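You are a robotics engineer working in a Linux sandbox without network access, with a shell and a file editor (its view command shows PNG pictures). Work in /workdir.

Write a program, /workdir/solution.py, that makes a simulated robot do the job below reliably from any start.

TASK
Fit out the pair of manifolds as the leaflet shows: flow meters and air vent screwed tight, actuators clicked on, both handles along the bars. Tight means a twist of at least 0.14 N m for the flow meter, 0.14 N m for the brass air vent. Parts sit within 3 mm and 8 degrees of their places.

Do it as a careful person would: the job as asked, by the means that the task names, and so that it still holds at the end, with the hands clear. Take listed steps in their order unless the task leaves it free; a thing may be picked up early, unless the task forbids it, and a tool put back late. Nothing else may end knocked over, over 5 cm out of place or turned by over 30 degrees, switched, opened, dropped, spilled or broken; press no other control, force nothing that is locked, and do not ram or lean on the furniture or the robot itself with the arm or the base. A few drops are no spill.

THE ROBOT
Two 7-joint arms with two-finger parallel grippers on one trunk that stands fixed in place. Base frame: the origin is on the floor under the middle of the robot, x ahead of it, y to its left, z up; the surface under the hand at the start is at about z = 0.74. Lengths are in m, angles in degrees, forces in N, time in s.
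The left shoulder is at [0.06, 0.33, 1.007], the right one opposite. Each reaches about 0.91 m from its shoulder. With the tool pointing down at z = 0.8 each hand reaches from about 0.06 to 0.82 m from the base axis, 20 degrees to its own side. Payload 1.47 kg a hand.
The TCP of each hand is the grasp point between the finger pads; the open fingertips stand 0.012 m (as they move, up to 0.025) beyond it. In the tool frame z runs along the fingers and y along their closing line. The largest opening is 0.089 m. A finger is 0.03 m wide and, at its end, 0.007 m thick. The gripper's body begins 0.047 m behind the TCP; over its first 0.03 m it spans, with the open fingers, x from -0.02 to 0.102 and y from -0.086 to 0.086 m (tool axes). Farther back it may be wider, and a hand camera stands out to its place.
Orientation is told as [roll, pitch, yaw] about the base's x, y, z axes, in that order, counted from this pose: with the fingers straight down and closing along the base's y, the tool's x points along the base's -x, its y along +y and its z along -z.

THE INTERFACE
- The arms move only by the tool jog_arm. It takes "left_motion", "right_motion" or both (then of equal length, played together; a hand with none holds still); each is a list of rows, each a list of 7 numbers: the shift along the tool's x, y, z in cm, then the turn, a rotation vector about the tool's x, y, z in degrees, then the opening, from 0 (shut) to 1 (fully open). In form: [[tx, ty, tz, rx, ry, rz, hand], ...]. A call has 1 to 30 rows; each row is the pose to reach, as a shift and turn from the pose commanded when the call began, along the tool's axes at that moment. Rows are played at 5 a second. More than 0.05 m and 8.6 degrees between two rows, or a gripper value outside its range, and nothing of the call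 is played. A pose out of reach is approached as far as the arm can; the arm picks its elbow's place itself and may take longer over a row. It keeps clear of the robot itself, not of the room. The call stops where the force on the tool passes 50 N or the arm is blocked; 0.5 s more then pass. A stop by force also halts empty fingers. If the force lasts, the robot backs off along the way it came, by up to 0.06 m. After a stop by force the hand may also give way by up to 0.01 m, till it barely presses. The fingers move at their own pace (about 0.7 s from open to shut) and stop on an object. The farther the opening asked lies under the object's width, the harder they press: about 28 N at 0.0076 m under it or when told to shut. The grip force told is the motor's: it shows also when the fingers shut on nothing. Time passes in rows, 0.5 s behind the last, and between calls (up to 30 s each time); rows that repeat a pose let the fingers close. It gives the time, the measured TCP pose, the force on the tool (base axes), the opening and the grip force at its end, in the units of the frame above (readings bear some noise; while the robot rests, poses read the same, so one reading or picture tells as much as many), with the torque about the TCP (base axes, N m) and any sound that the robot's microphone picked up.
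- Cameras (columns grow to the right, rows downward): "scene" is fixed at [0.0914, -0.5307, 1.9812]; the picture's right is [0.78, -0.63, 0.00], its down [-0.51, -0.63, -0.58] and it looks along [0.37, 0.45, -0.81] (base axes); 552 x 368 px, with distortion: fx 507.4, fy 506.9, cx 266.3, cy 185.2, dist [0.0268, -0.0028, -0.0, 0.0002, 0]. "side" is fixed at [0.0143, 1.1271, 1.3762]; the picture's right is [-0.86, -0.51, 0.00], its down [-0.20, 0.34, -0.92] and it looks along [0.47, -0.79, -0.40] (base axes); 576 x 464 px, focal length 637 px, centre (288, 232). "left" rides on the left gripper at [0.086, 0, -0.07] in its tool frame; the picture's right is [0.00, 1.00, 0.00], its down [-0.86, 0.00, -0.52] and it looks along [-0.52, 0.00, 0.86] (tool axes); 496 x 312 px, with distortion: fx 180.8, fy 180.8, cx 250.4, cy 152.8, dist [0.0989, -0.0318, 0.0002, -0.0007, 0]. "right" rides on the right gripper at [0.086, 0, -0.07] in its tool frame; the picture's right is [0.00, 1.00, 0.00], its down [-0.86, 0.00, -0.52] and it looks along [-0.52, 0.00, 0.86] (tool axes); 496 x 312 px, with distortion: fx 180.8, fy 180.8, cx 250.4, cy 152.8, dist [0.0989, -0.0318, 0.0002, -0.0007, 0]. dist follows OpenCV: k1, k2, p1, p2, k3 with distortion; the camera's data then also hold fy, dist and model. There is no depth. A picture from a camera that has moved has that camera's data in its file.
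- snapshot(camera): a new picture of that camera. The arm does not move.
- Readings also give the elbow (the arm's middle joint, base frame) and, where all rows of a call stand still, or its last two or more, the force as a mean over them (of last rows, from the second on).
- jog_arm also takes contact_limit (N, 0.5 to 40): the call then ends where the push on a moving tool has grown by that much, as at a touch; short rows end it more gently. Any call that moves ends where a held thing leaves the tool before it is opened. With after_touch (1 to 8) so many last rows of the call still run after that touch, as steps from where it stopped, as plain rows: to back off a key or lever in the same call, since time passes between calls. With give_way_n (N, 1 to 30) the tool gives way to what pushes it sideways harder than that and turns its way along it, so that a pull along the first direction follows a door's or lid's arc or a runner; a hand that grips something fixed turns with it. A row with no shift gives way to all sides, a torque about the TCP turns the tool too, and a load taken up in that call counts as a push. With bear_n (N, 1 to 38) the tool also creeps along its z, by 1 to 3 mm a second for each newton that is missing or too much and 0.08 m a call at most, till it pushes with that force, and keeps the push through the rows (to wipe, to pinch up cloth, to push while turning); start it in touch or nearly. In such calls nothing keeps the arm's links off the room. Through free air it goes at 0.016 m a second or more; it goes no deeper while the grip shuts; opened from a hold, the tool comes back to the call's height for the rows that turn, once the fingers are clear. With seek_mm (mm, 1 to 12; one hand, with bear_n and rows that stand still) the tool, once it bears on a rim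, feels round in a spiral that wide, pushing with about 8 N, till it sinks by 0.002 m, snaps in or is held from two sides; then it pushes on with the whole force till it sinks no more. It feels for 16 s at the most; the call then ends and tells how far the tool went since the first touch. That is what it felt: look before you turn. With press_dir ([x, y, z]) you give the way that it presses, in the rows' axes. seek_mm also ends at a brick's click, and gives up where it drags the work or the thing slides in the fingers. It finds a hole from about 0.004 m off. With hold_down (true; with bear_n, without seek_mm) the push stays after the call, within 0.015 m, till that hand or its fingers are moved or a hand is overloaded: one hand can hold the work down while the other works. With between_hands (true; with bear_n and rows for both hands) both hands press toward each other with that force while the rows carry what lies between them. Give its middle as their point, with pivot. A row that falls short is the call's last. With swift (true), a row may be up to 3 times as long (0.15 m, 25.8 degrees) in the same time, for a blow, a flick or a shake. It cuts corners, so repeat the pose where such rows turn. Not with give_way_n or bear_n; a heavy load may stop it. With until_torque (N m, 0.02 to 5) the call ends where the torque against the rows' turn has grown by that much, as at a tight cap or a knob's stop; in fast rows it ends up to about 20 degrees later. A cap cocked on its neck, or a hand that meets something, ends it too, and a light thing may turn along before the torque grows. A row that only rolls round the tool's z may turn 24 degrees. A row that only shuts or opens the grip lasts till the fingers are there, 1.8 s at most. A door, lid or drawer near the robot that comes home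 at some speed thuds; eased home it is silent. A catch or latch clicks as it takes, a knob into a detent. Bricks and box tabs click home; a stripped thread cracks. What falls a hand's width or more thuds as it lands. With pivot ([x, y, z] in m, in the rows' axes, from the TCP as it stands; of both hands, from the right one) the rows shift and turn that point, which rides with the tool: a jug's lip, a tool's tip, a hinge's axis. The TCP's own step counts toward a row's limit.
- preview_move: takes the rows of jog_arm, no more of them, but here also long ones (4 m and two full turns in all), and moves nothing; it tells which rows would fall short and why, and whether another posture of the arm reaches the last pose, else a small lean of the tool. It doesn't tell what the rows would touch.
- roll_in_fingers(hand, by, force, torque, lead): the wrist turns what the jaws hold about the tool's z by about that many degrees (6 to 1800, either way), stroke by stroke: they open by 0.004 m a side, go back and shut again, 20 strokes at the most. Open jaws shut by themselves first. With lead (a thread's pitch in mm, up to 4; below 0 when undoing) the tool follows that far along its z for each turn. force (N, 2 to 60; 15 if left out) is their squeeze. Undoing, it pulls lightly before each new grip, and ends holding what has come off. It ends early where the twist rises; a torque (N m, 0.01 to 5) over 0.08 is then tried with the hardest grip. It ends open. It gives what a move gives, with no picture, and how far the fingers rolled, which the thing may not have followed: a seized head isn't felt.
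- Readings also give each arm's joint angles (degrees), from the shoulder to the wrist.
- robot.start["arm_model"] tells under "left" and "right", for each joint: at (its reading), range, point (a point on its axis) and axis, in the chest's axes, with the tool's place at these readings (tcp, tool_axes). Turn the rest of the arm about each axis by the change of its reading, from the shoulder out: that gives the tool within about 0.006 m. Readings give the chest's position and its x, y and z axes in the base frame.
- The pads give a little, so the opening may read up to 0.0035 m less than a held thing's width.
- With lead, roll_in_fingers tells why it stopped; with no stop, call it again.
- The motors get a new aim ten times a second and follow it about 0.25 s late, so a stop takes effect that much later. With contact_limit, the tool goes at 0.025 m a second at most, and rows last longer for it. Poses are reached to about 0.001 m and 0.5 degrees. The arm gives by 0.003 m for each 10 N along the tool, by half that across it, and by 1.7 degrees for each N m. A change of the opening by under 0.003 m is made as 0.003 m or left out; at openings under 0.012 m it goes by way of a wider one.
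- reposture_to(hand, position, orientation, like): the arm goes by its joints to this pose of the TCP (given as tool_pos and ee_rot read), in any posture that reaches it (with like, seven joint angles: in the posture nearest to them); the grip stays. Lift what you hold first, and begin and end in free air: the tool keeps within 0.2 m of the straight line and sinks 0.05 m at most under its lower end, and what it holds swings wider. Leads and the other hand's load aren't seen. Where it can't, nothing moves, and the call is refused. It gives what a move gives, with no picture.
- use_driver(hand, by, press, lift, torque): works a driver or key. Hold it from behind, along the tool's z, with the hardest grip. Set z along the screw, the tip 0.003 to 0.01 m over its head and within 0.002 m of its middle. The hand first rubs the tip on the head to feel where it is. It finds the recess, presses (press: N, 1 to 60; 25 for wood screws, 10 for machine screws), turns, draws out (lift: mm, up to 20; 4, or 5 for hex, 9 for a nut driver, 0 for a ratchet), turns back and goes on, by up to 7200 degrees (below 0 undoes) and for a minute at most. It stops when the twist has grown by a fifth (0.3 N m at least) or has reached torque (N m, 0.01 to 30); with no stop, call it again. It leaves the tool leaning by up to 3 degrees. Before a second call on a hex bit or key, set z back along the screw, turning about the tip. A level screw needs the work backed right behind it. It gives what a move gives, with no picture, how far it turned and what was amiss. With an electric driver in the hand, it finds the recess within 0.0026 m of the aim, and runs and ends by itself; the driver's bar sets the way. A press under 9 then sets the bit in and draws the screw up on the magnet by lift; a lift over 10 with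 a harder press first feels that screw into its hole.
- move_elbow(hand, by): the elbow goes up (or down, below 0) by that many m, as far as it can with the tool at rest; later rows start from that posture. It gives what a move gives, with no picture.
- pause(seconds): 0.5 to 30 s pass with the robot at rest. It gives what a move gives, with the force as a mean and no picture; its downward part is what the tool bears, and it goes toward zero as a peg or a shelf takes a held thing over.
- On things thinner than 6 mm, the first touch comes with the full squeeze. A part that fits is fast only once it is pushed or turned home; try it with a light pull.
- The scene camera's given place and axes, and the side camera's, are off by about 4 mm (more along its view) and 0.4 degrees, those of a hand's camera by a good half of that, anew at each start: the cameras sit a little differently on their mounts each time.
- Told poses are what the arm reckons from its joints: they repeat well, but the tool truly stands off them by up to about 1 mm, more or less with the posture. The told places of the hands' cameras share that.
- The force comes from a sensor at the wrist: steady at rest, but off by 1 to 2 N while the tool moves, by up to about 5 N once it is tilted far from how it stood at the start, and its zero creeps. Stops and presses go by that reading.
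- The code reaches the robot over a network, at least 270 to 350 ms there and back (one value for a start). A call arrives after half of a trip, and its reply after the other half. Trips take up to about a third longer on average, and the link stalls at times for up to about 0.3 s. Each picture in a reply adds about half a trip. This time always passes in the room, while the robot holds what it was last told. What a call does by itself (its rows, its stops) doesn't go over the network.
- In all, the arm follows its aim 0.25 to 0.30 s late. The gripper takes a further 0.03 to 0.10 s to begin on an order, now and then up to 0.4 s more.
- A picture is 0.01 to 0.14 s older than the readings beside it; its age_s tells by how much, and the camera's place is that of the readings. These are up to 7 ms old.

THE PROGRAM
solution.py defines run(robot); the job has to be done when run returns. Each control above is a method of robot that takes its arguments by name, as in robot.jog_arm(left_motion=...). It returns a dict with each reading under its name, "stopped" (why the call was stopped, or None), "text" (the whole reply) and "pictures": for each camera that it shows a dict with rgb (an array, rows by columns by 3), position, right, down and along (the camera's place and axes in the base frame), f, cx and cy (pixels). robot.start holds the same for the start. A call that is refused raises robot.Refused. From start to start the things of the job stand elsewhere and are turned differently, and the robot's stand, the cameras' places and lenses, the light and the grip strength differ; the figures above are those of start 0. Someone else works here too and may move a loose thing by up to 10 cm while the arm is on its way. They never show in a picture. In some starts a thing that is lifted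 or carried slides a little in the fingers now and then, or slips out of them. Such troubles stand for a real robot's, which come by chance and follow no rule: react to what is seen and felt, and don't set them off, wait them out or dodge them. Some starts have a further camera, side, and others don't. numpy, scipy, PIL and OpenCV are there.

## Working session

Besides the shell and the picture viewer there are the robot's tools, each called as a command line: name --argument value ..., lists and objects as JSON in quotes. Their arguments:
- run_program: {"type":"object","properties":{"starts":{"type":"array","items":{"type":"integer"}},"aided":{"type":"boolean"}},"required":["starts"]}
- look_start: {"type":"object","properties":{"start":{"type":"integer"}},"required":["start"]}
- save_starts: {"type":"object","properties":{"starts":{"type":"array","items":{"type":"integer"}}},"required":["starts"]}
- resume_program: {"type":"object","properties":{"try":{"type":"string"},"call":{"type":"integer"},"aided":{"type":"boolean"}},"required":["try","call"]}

Start 0 reads:
time: 0.0
left_tool_pos: [0.3984, 0.2353, 1.1067]
left_ee_rot: [0.0, 0.0, 0.1]
left_ft_force: [0.0, 0.0, 0.0]
left_wrist_torque: [0.0, 0.0, 0.0]
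left_opening: 0.0887
left_grasp_force: 0.2
left_joint angles: [84.7, -41.3, -45.0, 115.4, -28.0, 95.7, -135.2]
left_elbow: [0.0808, 0.4981, 1.252]
right_tool_pos: [0.4351, -0.1581, 1.0479]
right_ee_rot: [0.1, -0.1, 0.1]
right_ft_force: [0.0, 0.0, 0.0]
right_wrist_torque: [0.0, 0.0, 0.0]
right_opening: 0.0887
right_grasp_force: 0.1
right_joint angles: [84.2, -22.2, -50.3, 116.8, -17.3, 78.3, -140.3]
right_elbow: [0.0919, -0.413, 1.291]
chest position: [0.0001, 0.0, 1.0069]
chest axes: [[1.0, 0.0004, 0.0], [-0.0004, 1.0, 0.0], [0.0, 0.0, 1.0]]
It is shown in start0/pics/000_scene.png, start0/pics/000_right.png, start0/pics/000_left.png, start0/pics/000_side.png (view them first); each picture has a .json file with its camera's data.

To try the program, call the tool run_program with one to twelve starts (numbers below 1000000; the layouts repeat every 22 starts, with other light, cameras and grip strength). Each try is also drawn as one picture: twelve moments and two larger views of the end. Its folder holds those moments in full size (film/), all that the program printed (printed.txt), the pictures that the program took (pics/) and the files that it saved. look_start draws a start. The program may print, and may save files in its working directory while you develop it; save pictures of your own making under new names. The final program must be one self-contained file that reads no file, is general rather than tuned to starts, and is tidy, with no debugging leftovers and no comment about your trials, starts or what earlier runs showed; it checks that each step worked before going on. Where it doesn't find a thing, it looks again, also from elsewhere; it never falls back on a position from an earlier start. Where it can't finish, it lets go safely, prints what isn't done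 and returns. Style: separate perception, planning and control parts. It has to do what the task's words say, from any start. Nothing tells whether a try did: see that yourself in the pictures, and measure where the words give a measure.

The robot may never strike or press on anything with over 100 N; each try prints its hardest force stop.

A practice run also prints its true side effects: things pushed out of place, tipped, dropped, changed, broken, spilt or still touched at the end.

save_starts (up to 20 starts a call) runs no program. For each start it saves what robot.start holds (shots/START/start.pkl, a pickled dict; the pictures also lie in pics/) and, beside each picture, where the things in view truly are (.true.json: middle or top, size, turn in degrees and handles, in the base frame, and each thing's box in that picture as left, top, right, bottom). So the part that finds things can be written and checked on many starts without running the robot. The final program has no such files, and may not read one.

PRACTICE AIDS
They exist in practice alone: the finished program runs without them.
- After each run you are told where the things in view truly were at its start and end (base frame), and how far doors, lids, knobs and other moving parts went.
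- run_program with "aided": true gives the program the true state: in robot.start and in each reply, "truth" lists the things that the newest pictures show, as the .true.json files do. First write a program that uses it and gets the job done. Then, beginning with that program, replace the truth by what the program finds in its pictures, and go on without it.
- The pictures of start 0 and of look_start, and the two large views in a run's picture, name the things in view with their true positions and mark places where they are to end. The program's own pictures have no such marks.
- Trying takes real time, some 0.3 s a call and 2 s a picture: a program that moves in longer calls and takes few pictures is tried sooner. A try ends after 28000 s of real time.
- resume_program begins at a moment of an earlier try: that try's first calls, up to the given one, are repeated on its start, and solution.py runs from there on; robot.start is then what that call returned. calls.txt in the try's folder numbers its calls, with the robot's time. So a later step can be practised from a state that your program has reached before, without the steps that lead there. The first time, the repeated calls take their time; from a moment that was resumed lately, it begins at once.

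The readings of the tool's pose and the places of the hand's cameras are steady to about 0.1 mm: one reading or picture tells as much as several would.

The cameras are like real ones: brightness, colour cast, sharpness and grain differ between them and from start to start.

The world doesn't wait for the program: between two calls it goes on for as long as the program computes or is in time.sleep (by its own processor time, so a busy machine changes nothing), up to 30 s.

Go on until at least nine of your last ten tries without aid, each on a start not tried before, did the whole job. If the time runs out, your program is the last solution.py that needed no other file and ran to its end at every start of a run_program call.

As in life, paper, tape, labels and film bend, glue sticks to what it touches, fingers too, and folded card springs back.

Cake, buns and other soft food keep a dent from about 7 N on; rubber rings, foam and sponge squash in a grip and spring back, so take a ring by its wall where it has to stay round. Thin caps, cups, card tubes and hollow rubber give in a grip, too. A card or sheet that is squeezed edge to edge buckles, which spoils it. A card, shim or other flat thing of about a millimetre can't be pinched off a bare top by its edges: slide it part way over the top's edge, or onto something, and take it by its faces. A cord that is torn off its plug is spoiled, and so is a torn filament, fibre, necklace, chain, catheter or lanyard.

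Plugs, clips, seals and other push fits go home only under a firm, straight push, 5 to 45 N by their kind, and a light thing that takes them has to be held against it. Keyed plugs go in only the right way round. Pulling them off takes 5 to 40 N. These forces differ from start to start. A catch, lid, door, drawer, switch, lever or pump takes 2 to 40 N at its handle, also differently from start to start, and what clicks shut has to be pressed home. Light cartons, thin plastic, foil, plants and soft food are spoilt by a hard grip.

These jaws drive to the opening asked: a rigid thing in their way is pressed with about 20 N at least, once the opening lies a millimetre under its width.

```bash
cd /workdir; ls -laR . | head -50; for f in start0/pics/*.json; do echo $f; cat $f; echo; done; nproc; free -g; python3 -c "import cv2, scipy, numpy; print(cv2.__version__, scipy.__version__, numpy.__version__)"; pip list 2>/dev/null
```

```text
.:
total 16
drwxr-xr-x  4 agent agent 4096 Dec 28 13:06 .
drwxr-xr-x 22 root  root  4096 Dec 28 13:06 ..
drwxr-xr-x  2 agent agent 4096 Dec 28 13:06 pics
drwxr-xr-x  3 agent agent 4096 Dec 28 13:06 start0

./pics:
total 8
drwxr-xr-x 2 agent agent 4096 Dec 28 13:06 .
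drwxr-xr-x 4 agent agent 4096 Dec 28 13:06 ..

./start0:
total 12
drwxr-xr-x 3 agent agent 4096 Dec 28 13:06 .
drwxr-xr-x 4 agent agent 4096 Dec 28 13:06 ..
drwxr-xr-x 2 agent agent 4096 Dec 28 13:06 pics

./start0/pics:
total 1228
drwxr-xr-x 2 agent agent   4096 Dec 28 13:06 .
drwxr-xr-x 3 agent agent   4096 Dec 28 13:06 ..
-rw-r--r-- 1 agent agent    273 Jan  1  1970 000_left.json
-rw-r--r-- 1 agent agent 253185 Jan  1  1970 000_left.png
-rw-r--r-- 1 agent agent    276 Jan  1  1970 000_right.json
-rw-r--r-- 1 agent agent 234317 Jan  1  1970 000_right.png
-rw-r--r-- 1 agent agent    274 Jan  1  1970 000_scene.json
-rw-r--r-- 1 agent agent 307400 Jan  1  1970 000_scene.png
-rw-r--r-- 1 agent agent    198 Jan  1  1970 000_side.json
-rw-r--r-- 1 agent agent 429496 Jan  1  1970 000_side.png
start0/pics/000_left.json
{"position": [0.3122, 0.2353, 1.177], "right": [-0.0014, 1.0, 0.0009], "down": [0.8554, 0.0007, 0.5179], "along": [0.5179, 0.0015, -0.8554], "f": 180.8, "cx": 250.4, "cy": 152.8, "fy": 180.8, "dist": [0.0989, -0.0318, 0.0002, -0.0007, 0], "model": "radial", "age_s": 0.048}
start0/pics/000_right.json
{"position": [0.3493, -0.1588, 1.1184], "right": [-0.0009, 1.0, 0.0015], "down": [0.8549, -0.0001, 0.5189], "along": [0.5189, 0.0018, -0.8549], "f": 180.8, "cx": 250.4, "cy": 152.8, "fy": 180.8, "dist": [0.0989, -0.0318, 0.0002, -0.0007, 0], "model": "radial", "age_s": 0.041}
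start0/pics/000_scene.json
{"position": [0.0914, -0.5307, 1.9812], "right": [0.7774, -0.6289, 0.0], "down": [-0.512, -0.6329, -0.5807], "along": [0.3652, 0.4515, -0.8141], "f": 507.4, "cx": 266.3, "cy": 185.2, "fy": 506.9, "dist": [0.0268, -0.0028, -0.0, 0.0002, 0], "model": "radial", "age_s": 0.038}
start0/pics/000_side.json
{"position": [0.0143, 1.1271, 1.3762], "right": [-0.8611, -0.5085, 0.0], "down": [-0.2019, 0.342, -0.9178], "along": [0.4667, -0.7902, -0.3971], "f": 637.4, "cx": 288.0, "cy": 232.0, "age_s": 0.028}
2
               total        used        free      shared  buff/cache   available
Mem:               3           0           3           0           0           3
Swap:              0           0           0
4.12.0 1.16.1 2.3.5
```

View /workdir/start0/pics/000_scene.png

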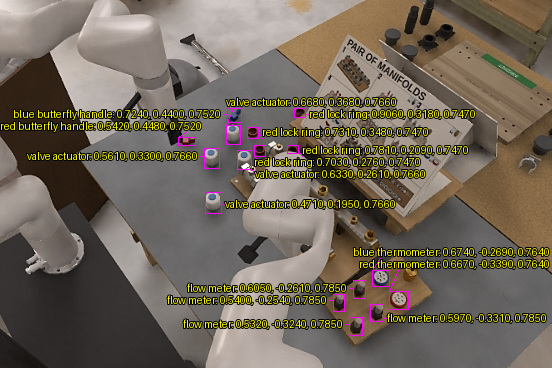

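View /workdir/start0/pics/000_right.png

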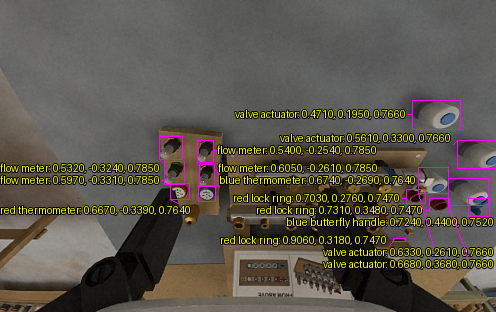

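View /workdir/start0/pics/000_left.png

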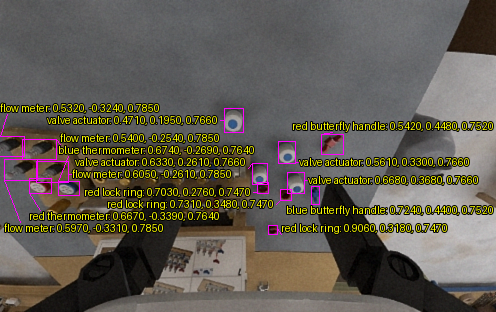

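View /workdir/start0/pics/000_side.png

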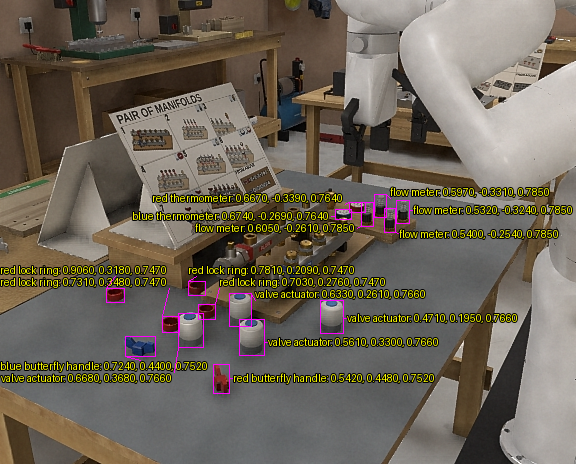

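save_starts --starts '[0,1,2,3,4,5,6,7,8,9,10,11,12,13,14,15,16,17,18,19]'

```text
shots/0: start.pkl, pics/000_scene.true.json, pics/000_right.true.json, pics/000_left.true.json, pics/000_side.true.json
shots/1: start.pkl, pics/000_scene.true.json, pics/000_right.true.json, pics/000_left.true.json, pics/000_side.true.json
shots/2: start.pkl, pics/000_scene.true.json, pics/000_right.true.json, pics/000_left.true.json, pics/000_side.true.json
shots/3: start.pkl, pics/000_scene.true.json, pics/000_right.true.json, pics/000_left.true.json, pics/000_side.true.json
shots/4: start.pkl, pics/000_scene.true.json, pics/000_right.true.json, pics/000_left.true.json, pics/000_side.true.json
shots/5: start.pkl, pics/000_scene.true.json, pics/000_right.true.json, pics/000_left.true.json, pics/000_side.true.json
shots/6: start.pkl, pics/000_scene.true.json, pics/000_right.true.json, pics/000_left.true.json, pics/000_side.true.json
shots/7: start.pkl, pics/000_scene.true.json, pics/000_right.true.json, pics/000_left.true.json, pics/000_side.true.json
shots/8: start.pkl, pics/000_scene.true.json, pics/000_right.true.json, pics/000_left.true.json, pics/000_side.true.json
shots/9: start.pkl, pics/000_scene.true.json, pics/000_right.true.json, pics/000_left.true.json, pics/000_side.true.json
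shots/10: start.pkl, pics/000_scene.true.json, pics/000_right.true.json, pics/000_left.true.json, pics/000_side.true.json
shots/11: start.pkl, pics/000_scene.true.json, pics/000_right.true.json, pics/000_left.true.json, pics/000_side.true.json
shots/12: start.pkl, pics/000_scene.true.json, pics/000_right.true.json, pics/000_left.true.json, pics/000_side.true.json
shots/13: start.pkl, pics/000_scene.true.json, pics/000_right.true.json, pics/000_left.true.json, pics/000_side.true.json
shots/14: start.pkl, pics/000_scene.true.json, pics/000_right.true.json, pics/000_left.true.json, pics/000_side.true.json
shots/15: start.pkl, pics/000_scene.true.json, pics/000_right.true.json, pics/000_left.true.json, pics/000_side.true.json
shots/16: start.pkl, pics/000_scene.true.json, pics/000_right.true.json, pics/000_left.true.json, pics/000_side.true.json
shots/17: start.pkl, pics/000_scene.true.json, pics/000_right.true.json, pics/000_left.true.json, pics/000_side.true.json
shots/18: start.pkl, pics/000_scene.true.json, pics/000_right.true.json, pics/000_left.true.json, pics/000_side.true.json
shots/19: start.pkl, pics/000_scene.true.json, pics/000_right.true.json, pics/000_left.true.json, pics/000_side.true.json
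```

save_starts --starts '[20,21]'

```text
shots/20: start.pkl, pics/000_scene.true.json, pics/000_right.true.json, pics/000_left.true.json, pics/000_side.true.json
shots/21: start.pkl, pics/000_scene.true.json, pics/000_right.true.json, pics/000_left.true.json, pics/000_side.true.json
```

```bash
cd /workdir; ls -R shots/0; for f in shots/0/pics/*.true.json; do echo $f; cat $f; echo; done; python3 -c "
import pickle
s=pickle.load(open('shots/0/start.pkl','rb'))
for k,v in s.items():
    if k=='pictures':
        for c,p in v.items(): print(c,{a:(b if a!='rgb' else b.shape) for a,b in p.items()})
    else: print(k,':',v)
"
```

```text
shots/0:
pics
start.pkl

shots/0/pics:
000_left.json
000_left.png
000_left.true.json
000_right.json
000_right.png
000_right.true.json
000_scene.json
000_scene.png
000_scene.true.json
000_side.json
000_side.png
000_side.true.json
shots/0/pics/000_left.true.json
{"time_s": 0.0, "things": [{"name": "red lock ring", "centre": [0.703, 0.276, 0.747], "size": [0.032, 0.032, 0.015], "yaw": -96.0, "tilt": 0, "foot_top_z": [0.74, 0.755], "box": [257, 182, 268, 193]}, {"name": "red lock ring", "centre": [0.731, 0.348, 0.747], "size": [0.032, 0.032, 0.015], "yaw": -91.0, "tilt": 0, "foot_top_z": [0.74, 0.755], "box": [280, 189, 291, 200]}, {"name": "red lock ring", "centre": [0.781, 0.209, 0.747], "size": [0.032, 0.032, 0.015], "yaw": -95.0, "tilt": 0, "foot_top_z": [0.74, 0.755]}, {"name": "red lock ring", "centre": [0.906, 0.318, 0.747], "size": [0.032, 0.032, 0.015], "yaw": -67.0, "tilt": 0, "foot_top_z": [0.74, 0.755], "box": [268, 225, 277, 234]}, {"name": "red thermometer", "centre": [0.667, -0.339, 0.764], "size": [0.042, 0.042, 0.028], "yaw": -96.0, "tilt": 0, "foot_top_z": [0.75, 0.778], "box": [29, 178, 51, 193]}, {"name": "red butterfly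 handle", "centre": [0.542, 0.448, 0.752], "size": [0.058, 0.02, 0.025], "yaw": -39.0, "tilt": 0, "foot_top_z": [0.74, 0.765], "box": [321, 134, 343, 154]}, {"name": "blue thermometer", "centre": [0.674, -0.269, 0.764], "size": [0.042, 0.042, 0.028], "yaw": -96.0, "tilt": 0, "foot_top_z": [0.75, 0.778], "box": [58, 181, 79, 195]}, {"name": "blue butterfly handle", "centre": [0.724, 0.44, 0.752], "size": [0.058, 0.02, 0.025], "yaw": 9.0, "tilt": 0, "foot_top_z": [0.74, 0.765], "box": [311, 186, 319, 204]}, {"name": "flow meter", "centre": [0.54, -0.254, 0.785], "size": [0.027, 0.031, 0.069], "yaw": -96.0, "tilt": 0, "foot_top_z": [0.751, 0.82], "box": [22, 139, 56, 159]}, {"name": "valve actuator", "centre": [0.471, 0.195, 0.766], "size": [0.042, 0.042, 0.052], "yaw": -103.0, "tilt": 0, "foot_top_z": [0.74, 0.792], "box": [224, 108, 243, 132]}, {"name": "flow meter", "centre": [0.605, -0.261, 0.785], "size": [0.027, 0.031, 0.069], "yaw": -81.0, "tilt": 0, "foot_top_z": [0.751, 0.82], "box": [36, 161, 68, 182]}, {"name": "valve actuator", "centre": [0.561, 0.33, 0.766], "size": [0.042, 0.042, 0.052], "yaw": -62.0, "tilt": 0, "foot_top_z": [0.74, 0.792], "box": [278, 141, 295, 163]}, {"name": "flow meter", "centre": [0.532, -0.324, 0.785], "size": [0.027, 0.031, 0.069], "yaw": -66.0, "tilt": 0, "foot_top_z": [0.751, 0.82], "box": [-9, 136, 24, 156]}, {"name": "valve actuator", "centre": [0.633, 0.261, 0.766], "size": [0.042, 0.042, 0.052], "yaw": -73.0, "tilt": 0, "foot_top_z": [0.74, 0.792], "box": [252, 163, 267, 184]}, {"name": "flow meter", "centre": [0.597, -0.331, 0.785], "size": [0.027, 0.031, 0.069], "yaw": -51.0, "tilt": 0, "foot_top_z": [0.751, 0.82], "box": [4, 159, 37, 180]}, {"name": "valve actuator", "centre": [0.668, 0.368, 0.766], "size": [0.042, 0.042, 0.052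], "yaw": -113.0, "tilt": 0, "foot_top_z": [0.74, 0.792], "box": [287, 172, 304, 193]}]}
shots/0/pics/000_right.true.json
{"time_s": 0.0, "things": [{"name": "red lock ring", "centre": [0.703, 0.276, 0.747], "size": [0.032, 0.032, 0.015], "yaw": -96.0, "tilt": 0, "foot_top_z": [0.74, 0.755], "box": [406, 189, 425, 203]}, {"name": "red lock ring", "centre": [0.731, 0.348, 0.747], "size": [0.032, 0.032, 0.015], "yaw": -91.0, "tilt": 0, "foot_top_z": [0.74, 0.755], "box": [429, 198, 449, 211]}, {"name": "red lock ring", "centre": [0.781, 0.209, 0.747], "size": [0.032, 0.032, 0.015], "yaw": -95.0, "tilt": 0, "foot_top_z": [0.74, 0.755]}, {"name": "red lock ring", "centre": [0.906, 0.318, 0.747], "size": [0.032, 0.032, 0.015], "yaw": -67.0, "tilt": 0, "foot_top_z": [0.74, 0.755], "box": [393, 238, 405, 241]}, {"name": "red thermometer", "centre": [0.667, -0.339, 0.764], "size": [0.042, 0.042, 0.028], "yaw": -96.0, "tilt": 0, "foot_top_z": [0.75, 0.778], "box": [170, 183, 189, 199]}, {"name": "red butterfly handle", "centre": [0.542, 0.448, 0.752], "size": [0.058, 0.02, 0.025], "yaw": -39.0, "tilt": 0, "foot_top_z": [0.74, 0.765]}, {"name": "blue thermometer", "centre": [0.674, -0.269, 0.764], "size": [0.042, 0.042, 0.028], "yaw": -96.0, "tilt": 0, "foot_top_z": [0.75, 0.778], "box": [198, 185, 215, 201]}, {"name": "blue butterfly handle", "centre": [0.724, 0.44, 0.752], "size": [0.058, 0.02, 0.025], "yaw": 9.0, "tilt": 0, "foot_top_z": [0.74, 0.765], "box": [468, 198, 489, 216]}, {"name": "flow meter", "centre": [0.54, -0.254, 0.785], "size": [0.027, 0.031, 0.069], "yaw": -96.0, "tilt": 0, "foot_top_z": [0.751, 0.82], "box": [197, 140, 213, 162]}, {"name": "valve actuator", "centre": [0.471, 0.195, 0.766], "size": [0.042, 0.042, 0.052], "yaw": -103.0, "tilt": 0, "foot_top_z":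 [0.74, 0.792], "box": [412, 100, 460, 129]}, {"name": "flow meter", "centre": [0.605, -0.261, 0.785], "size": [0.027, 0.031, 0.069], "yaw": -81.0, "tilt": 0, "foot_top_z": [0.751, 0.82], "box": [199, 164, 214, 186]}, {"name": "valve actuator", "centre": [0.561, 0.33, 0.766], "size": [0.042, 0.042, 0.052], "yaw": -62.0, "tilt": 0, "foot_top_z": [0.74, 0.792], "box": [457, 140, 503, 168]}, {"name": "flow meter", "centre": [0.532, -0.324, 0.785], "size": [0.027, 0.031, 0.069], "yaw": -66.0, "tilt": 0, "foot_top_z": [0.751, 0.82], "box": [159, 136, 182, 159]}, {"name": "valve actuator", "centre": [0.633, 0.261, 0.766], "size": [0.042, 0.042, 0.052], "yaw": -73.0, "tilt": 0, "foot_top_z": [0.74, 0.792], "box": [418, 167, 448, 193]}, {"name": "flow meter", "centre": [0.597, -0.331, 0.785], "size": [0.027, 0.031, 0.069], "yaw": -51.0, "tilt": 0, "foot_top_z": [0.751, 0.82], "box": [164, 161, 184, 184]}, {"name": "valve actuator", "centre": [0.668, 0.368, 0.766], "size": [0.042, 0.042, 0.052], "yaw": -113.0, "tilt": 0, "foot_top_z": [0.74, 0.792], "box": [448, 178, 488, 205]}]}
shots/0/pics/000_scene.true.json
{"time_s": 0.0, "things": [{"name": "red lock ring", "centre": [0.703, 0.276, 0.747], "size": [0.032, 0.032, 0.015], "yaw": -96.0, "tilt": 0, "foot_top_z": [0.74, 0.755], "box": [254, 145, 265, 156]}, {"name": "red lock ring", "centre": [0.731, 0.348, 0.747], "size": [0.032, 0.032, 0.015], "yaw": -91.0, "tilt": 0, "foot_top_z": [0.74, 0.755], "box": [247, 127, 258, 138]}, {"name": "red lock ring", "centre": [0.781, 0.209, 0.747], "size": [0.032, 0.032, 0.015], "yaw": -95.0, "tilt": 0, "foot_top_z": [0.74, 0.755], "box": [287, 145, 298, 153]}, {"name": "red lock ring", "centre": [0.906, 0.318, 0.747], "size": [0.032, 0.032, 0.015], "yaw": -67.0, "tilt": 0, "foot_top_z": [0.74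, 0.755], "box": [294, 108, 305, 117]}, {"name": "red thermometer", "centre": [0.667, -0.339, 0.764], "size": [0.042, 0.042, 0.028], "yaw": -96.0, "tilt": 0, "foot_top_z": [0.75, 0.778], "box": [389, 291, 408, 309]}, {"name": "red butterfly handle", "centre": [0.542, 0.448, 0.752], "size": [0.058, 0.02, 0.025], "yaw": -39.0, "tilt": 0, "foot_top_z": [0.74, 0.765], "box": [178, 137, 195, 145]}, {"name": "blue thermometer", "centre": [0.674, -0.269, 0.764], "size": [0.042, 0.042, 0.028], "yaw": -96.0, "tilt": 0, "foot_top_z": [0.75, 0.778], "box": [372, 270, 389, 286]}, {"name": "blue butterfly handle", "centre": [0.724, 0.44, 0.752], "size": [0.058, 0.02, 0.025], "yaw": 9.0, "tilt": 0, "foot_top_z": [0.74, 0.765], "box": [227, 108, 241, 122]}, {"name": "flow meter", "centre": [0.54, -0.254, 0.785], "size": [0.027, 0.031, 0.069], "yaw": -96.0, "tilt": 0, "foot_top_z": [0.751, 0.82], "box": [333, 294, 344, 311]}, {"name": "valve actuator", "centre": [0.471, 0.195, 0.766], "size": [0.042, 0.042, 0.052], "yaw": -103.0, "tilt": 0, "foot_top_z": [0.74, 0.792], "box": [205, 192, 221, 213]}, {"name": "flow meter", "centre": [0.605, -0.261, 0.785], "size": [0.027, 0.031, 0.069], "yaw": -81.0, "tilt": 0, "foot_top_z": [0.751, 0.82], "box": [353, 280, 365, 298]}, {"name": "valve actuator", "centre": [0.561, 0.33, 0.766], "size": [0.042, 0.042, 0.052], "yaw": -62.0, "tilt": 0, "foot_top_z": [0.74, 0.792], "box": [204, 148, 219, 168]}, {"name": "flow meter", "centre": [0.532, -0.324, 0.785], "size": [0.027, 0.031, 0.069], "yaw": -66.0, "tilt": 0, "foot_top_z": [0.751, 0.82], "box": [349, 317, 362, 335]}, {"name": "valve actuator", "centre": [0.633, 0.261, 0.766], "size": [0.042, 0.042, 0.052], "yaw": -73.0, "tilt": 0, "foot_top_z": [0.74, 0.792], "box": [237, 150, 251, 169]}, {"name":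 "flow meter", "centre": [0.597, -0.331, 0.785], "size": [0.027, 0.031, 0.069], "yaw": -51.0, "tilt": 0, "foot_top_z": [0.751, 0.82], "box": [370, 304, 383, 321]}, {"name": "valve actuator", "centre": [0.668, 0.368, 0.766], "size": [0.042, 0.042, 0.052], "yaw": -113.0, "tilt": 0, "foot_top_z": [0.74, 0.792], "box": [226, 125, 240, 144]}]}
shots/0/pics/000_side.true.json
{"time_s": 0.0, "things": [{"name": "red lock ring", "centre": [0.703, 0.276, 0.747], "size": [0.032, 0.032, 0.015], "yaw": -96.0, "tilt": 0, "foot_top_z": [0.74, 0.755], "box": [198, 304, 215, 319]}, {"name": "red lock ring", "centre": [0.731, 0.348, 0.747], "size": [0.032, 0.032, 0.015], "yaw": -91.0, "tilt": 0, "foot_top_z": [0.74, 0.755], "box": [162, 316, 179, 332]}, {"name": "red lock ring", "centre": [0.781, 0.209, 0.747], "size": [0.032, 0.032, 0.015], "yaw": -95.0, "tilt": 0, "foot_top_z": [0.74, 0.755], "box": [188, 281, 205, 295]}, {"name": "red lock ring", "centre": [0.906, 0.318, 0.747], "size": [0.032, 0.032, 0.015], "yaw": -67.0, "tilt": 0, "foot_top_z": [0.74, 0.755], "box": [106, 288, 124, 302]}, {"name": "red thermometer", "centre": [0.667, -0.339, 0.764], "size": [0.042, 0.042, 0.028], "yaw": -96.0, "tilt": 0, "foot_top_z": [0.75, 0.778], "box": [349, 202, 365, 212]}, {"name": "red butterfly handle", "centre": [0.542, 0.448, 0.752], "size": [0.058, 0.02, 0.025], "yaw": -39.0, "tilt": 0, "foot_top_z": [0.74, 0.765], "box": [213, 364, 229, 393]}, {"name": "blue thermometer", "centre": [0.674, -0.269, 0.764], "size": [0.042, 0.042, 0.028], "yaw": -96.0, "tilt": 0, "foot_top_z": [0.75, 0.778], "box": [335, 209, 351, 219]}, {"name": "blue butterfly handle", "centre": [0.724, 0.44, 0.752], "size": [0.058, 0.02, 0.025], "yaw": 9.0, "tilt": 0, "foot_top_z": [0.74, 0.765], "box": [125, 336, 155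, 356]}, {"name": "flow meter", "centre": [0.54, -0.254, 0.785], "size": [0.027, 0.031, 0.069], "yaw": -96.0, "tilt": 0, "foot_top_z": [0.751, 0.82], "box": [384, 208, 395, 232]}, {"name": "valve actuator", "centre": [0.471, 0.195, 0.766], "size": [0.042, 0.042, 0.052], "yaw": -103.0, "tilt": 0, "foot_top_z": [0.74, 0.792], "box": [320, 300, 343, 333]}, {"name": "flow meter", "centre": [0.605, -0.261, 0.785], "size": [0.027, 0.031, 0.069], "yaw": -81.0, "tilt": 0, "foot_top_z": [0.751, 0.82], "box": [361, 202, 373, 226]}, {"name": "valve actuator", "centre": [0.561, 0.33, 0.766], "size": [0.042, 0.042, 0.052], "yaw": -62.0, "tilt": 0, "foot_top_z": [0.74, 0.792], "box": [239, 319, 264, 355]}, {"name": "flow meter", "centre": [0.532, -0.324, 0.785], "size": [0.027, 0.031, 0.069], "yaw": -66.0, "tilt": 0, "foot_top_z": [0.751, 0.82], "box": [396, 200, 409, 223]}, {"name": "valve actuator", "centre": [0.633, 0.261, 0.766], "size": [0.042, 0.042, 0.052], "yaw": -73.0, "tilt": 0, "foot_top_z": [0.74, 0.792], "box": [229, 293, 251, 326]}, {"name": "flow meter", "centre": [0.597, -0.331, 0.785], "size": [0.027, 0.031, 0.069], "yaw": -51.0, "tilt": 0, "foot_top_z": [0.751, 0.82], "box": [374, 194, 386, 217]}, {"name": "valve actuator", "centre": [0.668, 0.368, 0.766], "size": [0.042, 0.042, 0.052], "yaw": -113.0, "tilt": 0, "foot_top_z": [0.74, 0.792], "box": [178, 313, 203, 347]}]}
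stopped : None
text : time: 0.0
left_tool_pos: [0.3984, 0.2353, 1.1067]
left_ee_rot: [0.0, 0.0, 0.1]
left_ft_force: [0.0, 0.0, 0.0]
left_wrist_torque: [0.0, 0.0, 0.0]
left_opening: 0.0887
left_grasp_force: 0.2
left_joint angles: [84.7, -41.3, -45.0, 115.4, -28.0, 95.7, -135.2]
left_elbow: [0.0808, 0.4981, 1.252]
right_tool_pos: [0.4351, -0.1581, 1.0479]
right_ee_rot: [0.1, -0.1, 0.1]
right_ft_force: [0.0, 0.0, 0.0]
right_wrist_torque: [0.0, 0.0, 0.0]
right_opening: 0.0887
right_grasp_force: 0.1
right_joint angles: [84.2, -22.2, -50.3, 116.8, -17.3, 78.3, -140.3]
right_elbow: [0.0919, -0.413, 1.291]
chest position: [0.0001, 0.0, 1.0069]
chest axes: [[1.0, 0.0004, 0.0], [-0.0004, 1.0, 0.0], [0.0, 0.0, 1.0]]
time : 0.0
left_tool_pos : [0.3984, 0.2353, 1.1067]
left_ee_rot : [0.0, 0.0, 0.1]
left_ft_force : [0.0, 0.0, 0.0]
left_wrist_torque : [0.0, 0.0, 0.0]
left_opening : 0.0887
left_grasp_force : 0.2
left_joint angles : [84.7, -41.3, -45.0, 115.4, -28.0, 95.7, -135.2]
left_elbow : [0.0808, 0.4981, 1.252]
right_tool_pos : [0.4351, -0.1581, 1.0479]
right_ee_rot : [0.1, -0.1, 0.1]
right_ft_force : [0.0, 0.0, 0.0]
right_wrist_torque : [0.0, 0.0, 0.0]
right_opening : 0.0887
right_grasp_force : 0.1
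right_joint angles : [84.2, -22.2, -50.3, 116.8, -17.3, 78.3, -140.3]
right_elbow : [0.0919, -0.413, 1.291]
chest position : [0.0001, 0.0, 1.0069]
chest axes : [[1.0, 0.0004, 0.0], [-0.0004, 1.0, 0.0], [0.0, 0.0, 1.0]]
scene {'position': array([ 0.0914, -0.5307,  1.9812]), 'right': array([ 0.7774, -0.6289,  0.    ]), 'down': array([-0.512 , -0.6329, -0.5807]), 'along': array([ 0.3652,  0.4515, -0.8141]), 'f': 507.4, 'cx': 266.3, 'cy': 185.2, 'fy': 506.9, 'dist': array([ 0.0268, -0.0028, -0.    ,  0.0002,  0.    ]), 'model': 'radial', 'age_s': 0.038, 'rgb': (368, 552, 3)}
right {'position': array([ 0.3493, -0.1588,  1.1184]), 'right': array([-9.0e-04,  1.0e+00,  1.5e-03]), 'down': array([ 8.549e-01, -1.000e-04,  5.189e-01]), 'along': array([ 0.5189,  0.0018, -0.8549]), 'f': 180.8, 'cx': 250.4, 'cy': 152.8, 'fy': 180.8, 'dist': array([ 0.0989, -0.0318,  0.0002, -0.0007,  0.    ]), 'model': 'radial', 'age_s': 0.041, 'rgb': (312, 496, 3)}
left {'position': array([0.3122, 0.2353, 1.177 ]), 'right': array([-1.4e-03,  1.0e+00,  9.0e-04]), 'down': array([8.554e-01, 7.000e-04, 5.179e-01]), 'along': array([ 0.5179,  0.0015, -0.8554]), 'f': 180.8, 'cx': 250.4, 'cy': 152.8, 'fy': 180.8, 'dist': array([ 0.0989, -0.0318,  0.0002, -0.0007,  0.    ]), 'model': 'radial', 'age_s': 0.048, 'rgb': (312, 496, 3)}
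side {'position': array([0.0143, 1.1271, 1.3762]), 'right': array([-0.8611, -0.5085,  0.    ]), 'down': array([-0.2019,  0.342 , -0.9178]), 'along': array([ 0.4667, -0.7902, -0.3971]), 'f': 637.4, 'cx': 288.0, 'cy': 232.0, 'age_s': 0.028, 'rgb': (464, 576, 3)}
arm_model : {'left': {'at': [84.68, -41.27, -44.97, 115.44, -27.98, 95.67, -135.15], 'range': [[-175.0, 175.0], [-116.0, 118.0], [-175.0, 175.0], [-3.0, 181.0], [-175.0, 175.0], [-95.0, 178.0], [-175.0, 175.0]], 'point': [[0.06, 0.33, 0.0], [0.06, 0.33, 0.0], [0.0421, 0.5224, 0.2202], [0.0816, 0.4981, 0.2447], [0.3443, 0.2885, 0.3466], [0.3443, 0.2885, 0.3466], [0.3983, 0.235, 0.2496]], 'axis': [[0.0, 0.0, -1.0], [0.9957, 0.0928, 0.0], [0.0612, -0.6568, -0.7516], [0.6551, 0.5946, -0.4662], [-0.7063, 0.701, -0.0986], [0.7044, 0.7098, 0.0007], [-0.0004, -0.0007, 1.0]], 'slides': [False, False, False, False, False, False, False], 'tcp': [0.3983, 0.2352, 0.0998], 'tool_axes': [[-1.0, -0.0012, -0.0004], [-0.0012, 1.0, 0.0007], [0.0004, 0.0007, -1.0]]}, 'right': {'at': [84.21, -22.23, -50.26, 116.77, -17.27, 78.29, -140.33], 'range': [[-175.0, 175.0], [-116.0, 118.0], [-175.0, 175.0], [-3.0, 181.0], [-175.0, 175.0], [-95.0, 178.0], [-175.0, 175.0]], 'point': [[0.06, -0.33, 0.0], [0.06, -0.33, 0.0], [0.0488, -0.4403, 0.2712], [0.0921, -0.4134, 0.2839], [0.3763, -0.2072, 0.2875], [0.3763, -0.2072, 0.2875], [0.4349, -0.1585, 0.1907]], 'axis': [[0.0, 0.0, 1.0], [-0.9949, 0.1008, 0.0], [-0.0381, -0.3764, 0.9257], [-0.5643, 0.7726, 0.2909], [0.7534, 0.626, -0.2011], [-0.6391, 0.7692, 0.0001], [0.0014, 0.0013, -1.0]], 'slides': [False, False, False, False, False, False, False], 'tcp': [0.4351, -0.1583, 0.0409], 'tool_axes': [[-1.0, -0.0009, -0.0014], [-0.0009, 1.0, 0.0013], [0.0014, 0.0013, -1.0]]}}
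```

```bash
cd /workdir; mkdir -p v; python3 -c "
import cv2,numpy as np
for c in ['side','scene']:
    im=cv2.imread(f'shots/0/pics/000_{c}.png')
    if c=='side': im=im[60:400,90:430]
    else: im=im[20:360,160:500]
    cv2.imwrite(f'v/{c}.png',cv2.resize(im,None,fx=4,fy=4,interpolation=cv2.INTER_CUBIC))
"
```

```text
(no output)
```

View /workdir/v/side.png

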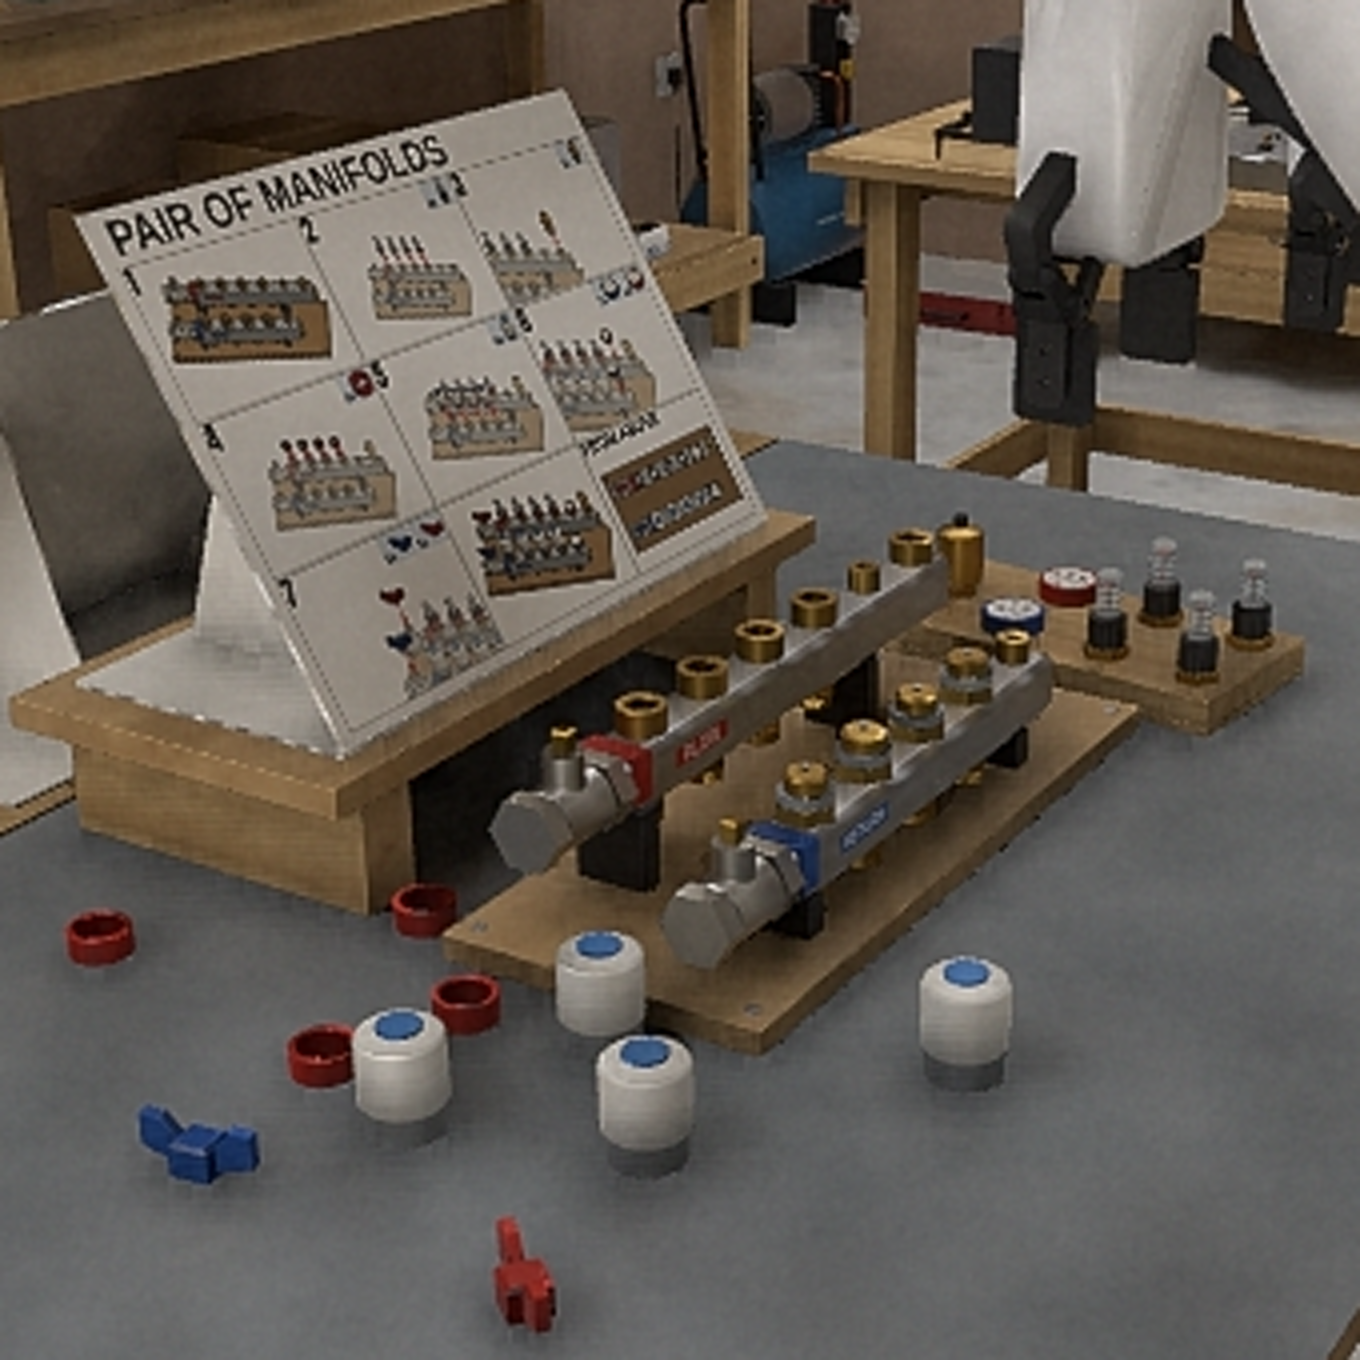

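View /workdir/v/scene.png

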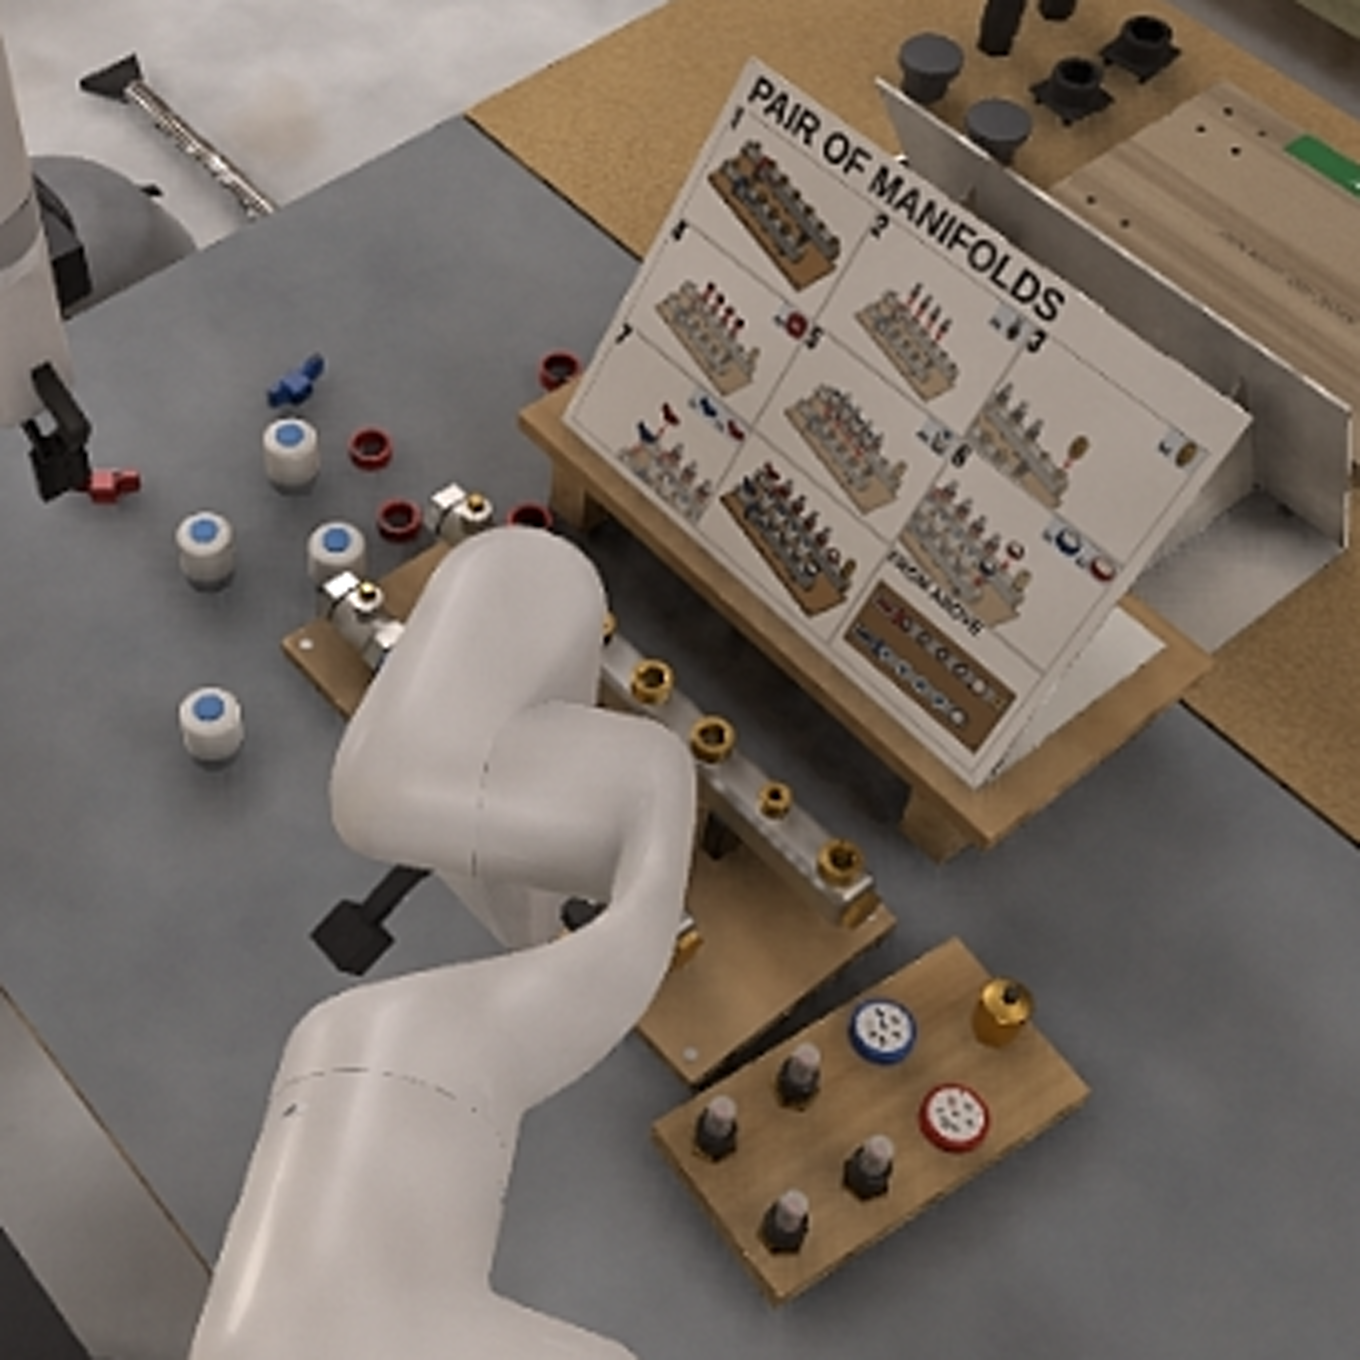

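```bash
cd /workdir; python3 -c "
import cv2,numpy as np
for c in ['scene','side']:
  for k,rng in enumerate([range(0,12),range(12,22)]):
    ims=[]
    for s in rng:
        im=cv2.imread(f'shots/{s}/pics/000_{c}.png')
        im=cv2.resize(im,(552,368)) if im.shape[:2]!=(368,552) and c=='scene' else im
        cv2.putText(im,str(s),(5,25),0,0.9,(0,255,255),2)
        ims.append(im)
    while len(ims)<12: ims.append(np.zeros_like(ims[0]))
    cv2.imwrite(f'v/all_{c}{k}.png',np.vstack([np.hstack(ims[i:i+3]) for i in range(0,12,3)]))
"
python3 - <<'E'
import json,glob,collections
for s in range(22):
    T=json.load(open(f'/workdir/shots/{s}/pics/000_scene.true.json'))['things']
    print(s,len(T),dict(collections.Counter(t['name'] for t in T)))
E
```

```text
0 16 {'red lock ring': 4, 'red thermometer': 1, 'red butterfly handle': 1, 'blue thermometer': 1, 'blue butterfly handle': 1, 'flow meter': 4, 'valve actuator': 4}
1 16 {'red lock ring': 4, 'red thermometer': 1, 'red butterfly handle': 1, 'blue thermometer': 1, 'blue butterfly handle': 1, 'flow meter': 4, 'valve actuator': 4}
2 16 {'red lock ring': 4, 'red thermometer': 1, 'red butterfly handle': 1, 'blue thermometer': 1, 'blue butterfly handle': 1, 'flow meter': 4, 'valve actuator': 4}
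3 16 {'red lock ring': 4, 'red thermometer': 1, 'red butterfly handle': 1, 'blue thermometer': 1, 'blue butterfly handle': 1, 'flow meter': 4, 'valve actuator': 4}
4 16 {'red lock ring': 4, 'red thermometer': 1, 'red butterfly handle': 1, 'blue thermometer': 1, 'blue butterfly handle': 1, 'flow meter': 4, 'valve actuator': 4}
5 16 {'red lock ring': 4, 'red thermometer': 1, 'red butterfly handle': 1, 'blue thermometer': 1, 'blue butterfly handle': 1, 'flow meter': 4, 'valve actuator': 4}
6 16 {'red lock ring': 4, 'red thermometer': 1, 'red butterfly handle': 1, 'blue thermometer': 1, 'blue butterfly handle': 1, 'flow meter': 4, 'valve actuator': 4}
7 16 {'red lock ring': 4, 'red thermometer': 1, 'red butterfly handle': 1, 'blue thermometer': 1, 'blue butterfly handle': 1, 'flow meter': 4, 'valve actuator': 4}
8 16 {'red lock ring': 4, 'red thermometer': 1, 'red butterfly handle': 1, 'blue thermometer': 1, 'blue butterfly handle': 1, 'flow meter': 4, 'valve actuator': 4}
9 16 {'red lock ring': 4, 'red thermometer': 1, 'red butterfly handle': 1, 'blue thermometer': 1, 'blue butterfly handle': 1, 'flow meter': 4, 'valve actuator': 4}
10 16 {'red lock ring': 4, 'red thermometer': 1, 'red butterfly handle': 1, 'blue thermometer': 1, 'blue butterfly handle': 1, 'flow meter': 4, 'valve actuator': 4}
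11 16 {'red lock ring': 4, 'red thermometer': 1, 'red butterfly handle': 1, 'blue thermometer': 1, 'blue butterfly handle': 1, 'flow meter': 4, 'valve actuator': 4}
12 16 {'red lock ring': 4, 'red thermometer': 1, 'red butterfly handle': 1, 'blue thermometer': 1, 'blue butterfly handle': 1, 'flow meter': 4, 'valve actuator': 4}
13 16 {'red lock ring': 4, 'red thermometer': 1, 'red butterfly handle': 1, 'blue thermometer': 1, 'blue butterfly handle': 1, 'flow meter': 4, 'valve actuator': 4}
14 16 {'red lock ring': 4, 'red thermometer': 1, 'red butterfly handle': 1, 'blue thermometer': 1, 'blue butterfly handle': 1, 'flow meter': 4, 'valve actuator': 4}
15 16 {'red lock ring': 4, 'red thermometer': 1, 'red butterfly handle': 1, 'blue thermometer': 1, 'blue butterfly handle': 1, 'flow meter': 4, 'valve actuator': 4}
16 16 {'red lock ring': 4, 'red thermometer': 1, 'red butterfly handle': 1, 'blue thermometer': 1, 'blue butterfly handle': 1, 'flow meter': 4, 'valve actuator': 4}
17 16 {'red lock ring': 4, 'red thermometer': 1, 'red butterfly handle': 1, 'blue thermometer': 1, 'blue butterfly handle': 1, 'flow meter': 4, 'valve actuator': 4}
18 16 {'red lock ring': 4, 'red thermometer': 1, 'red butterfly handle': 1, 'blue thermometer': 1, 'blue butterfly handle': 1, 'flow meter': 4, 'valve actuator': 4}
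19 16 {'red lock ring': 4, 'red thermometer': 1, 'red butterfly handle': 1, 'blue thermometer': 1, 'blue butterfly handle': 1, 'flow meter': 4, 'valve actuator': 4}
20 16 {'red lock ring': 4, 'red thermometer': 1, 'red butterfly handle': 1, 'blue thermometer': 1, 'blue butterfly handle': 1, 'flow meter': 4, 'valve actuator': 4}
21 16 {'red lock ring': 4, 'red thermometer': 1, 'red butterfly handle': 1, 'blue thermometer': 1, 'blue butterfly handle': 1, 'flow meter': 4, 'valve actuator': 4}
```

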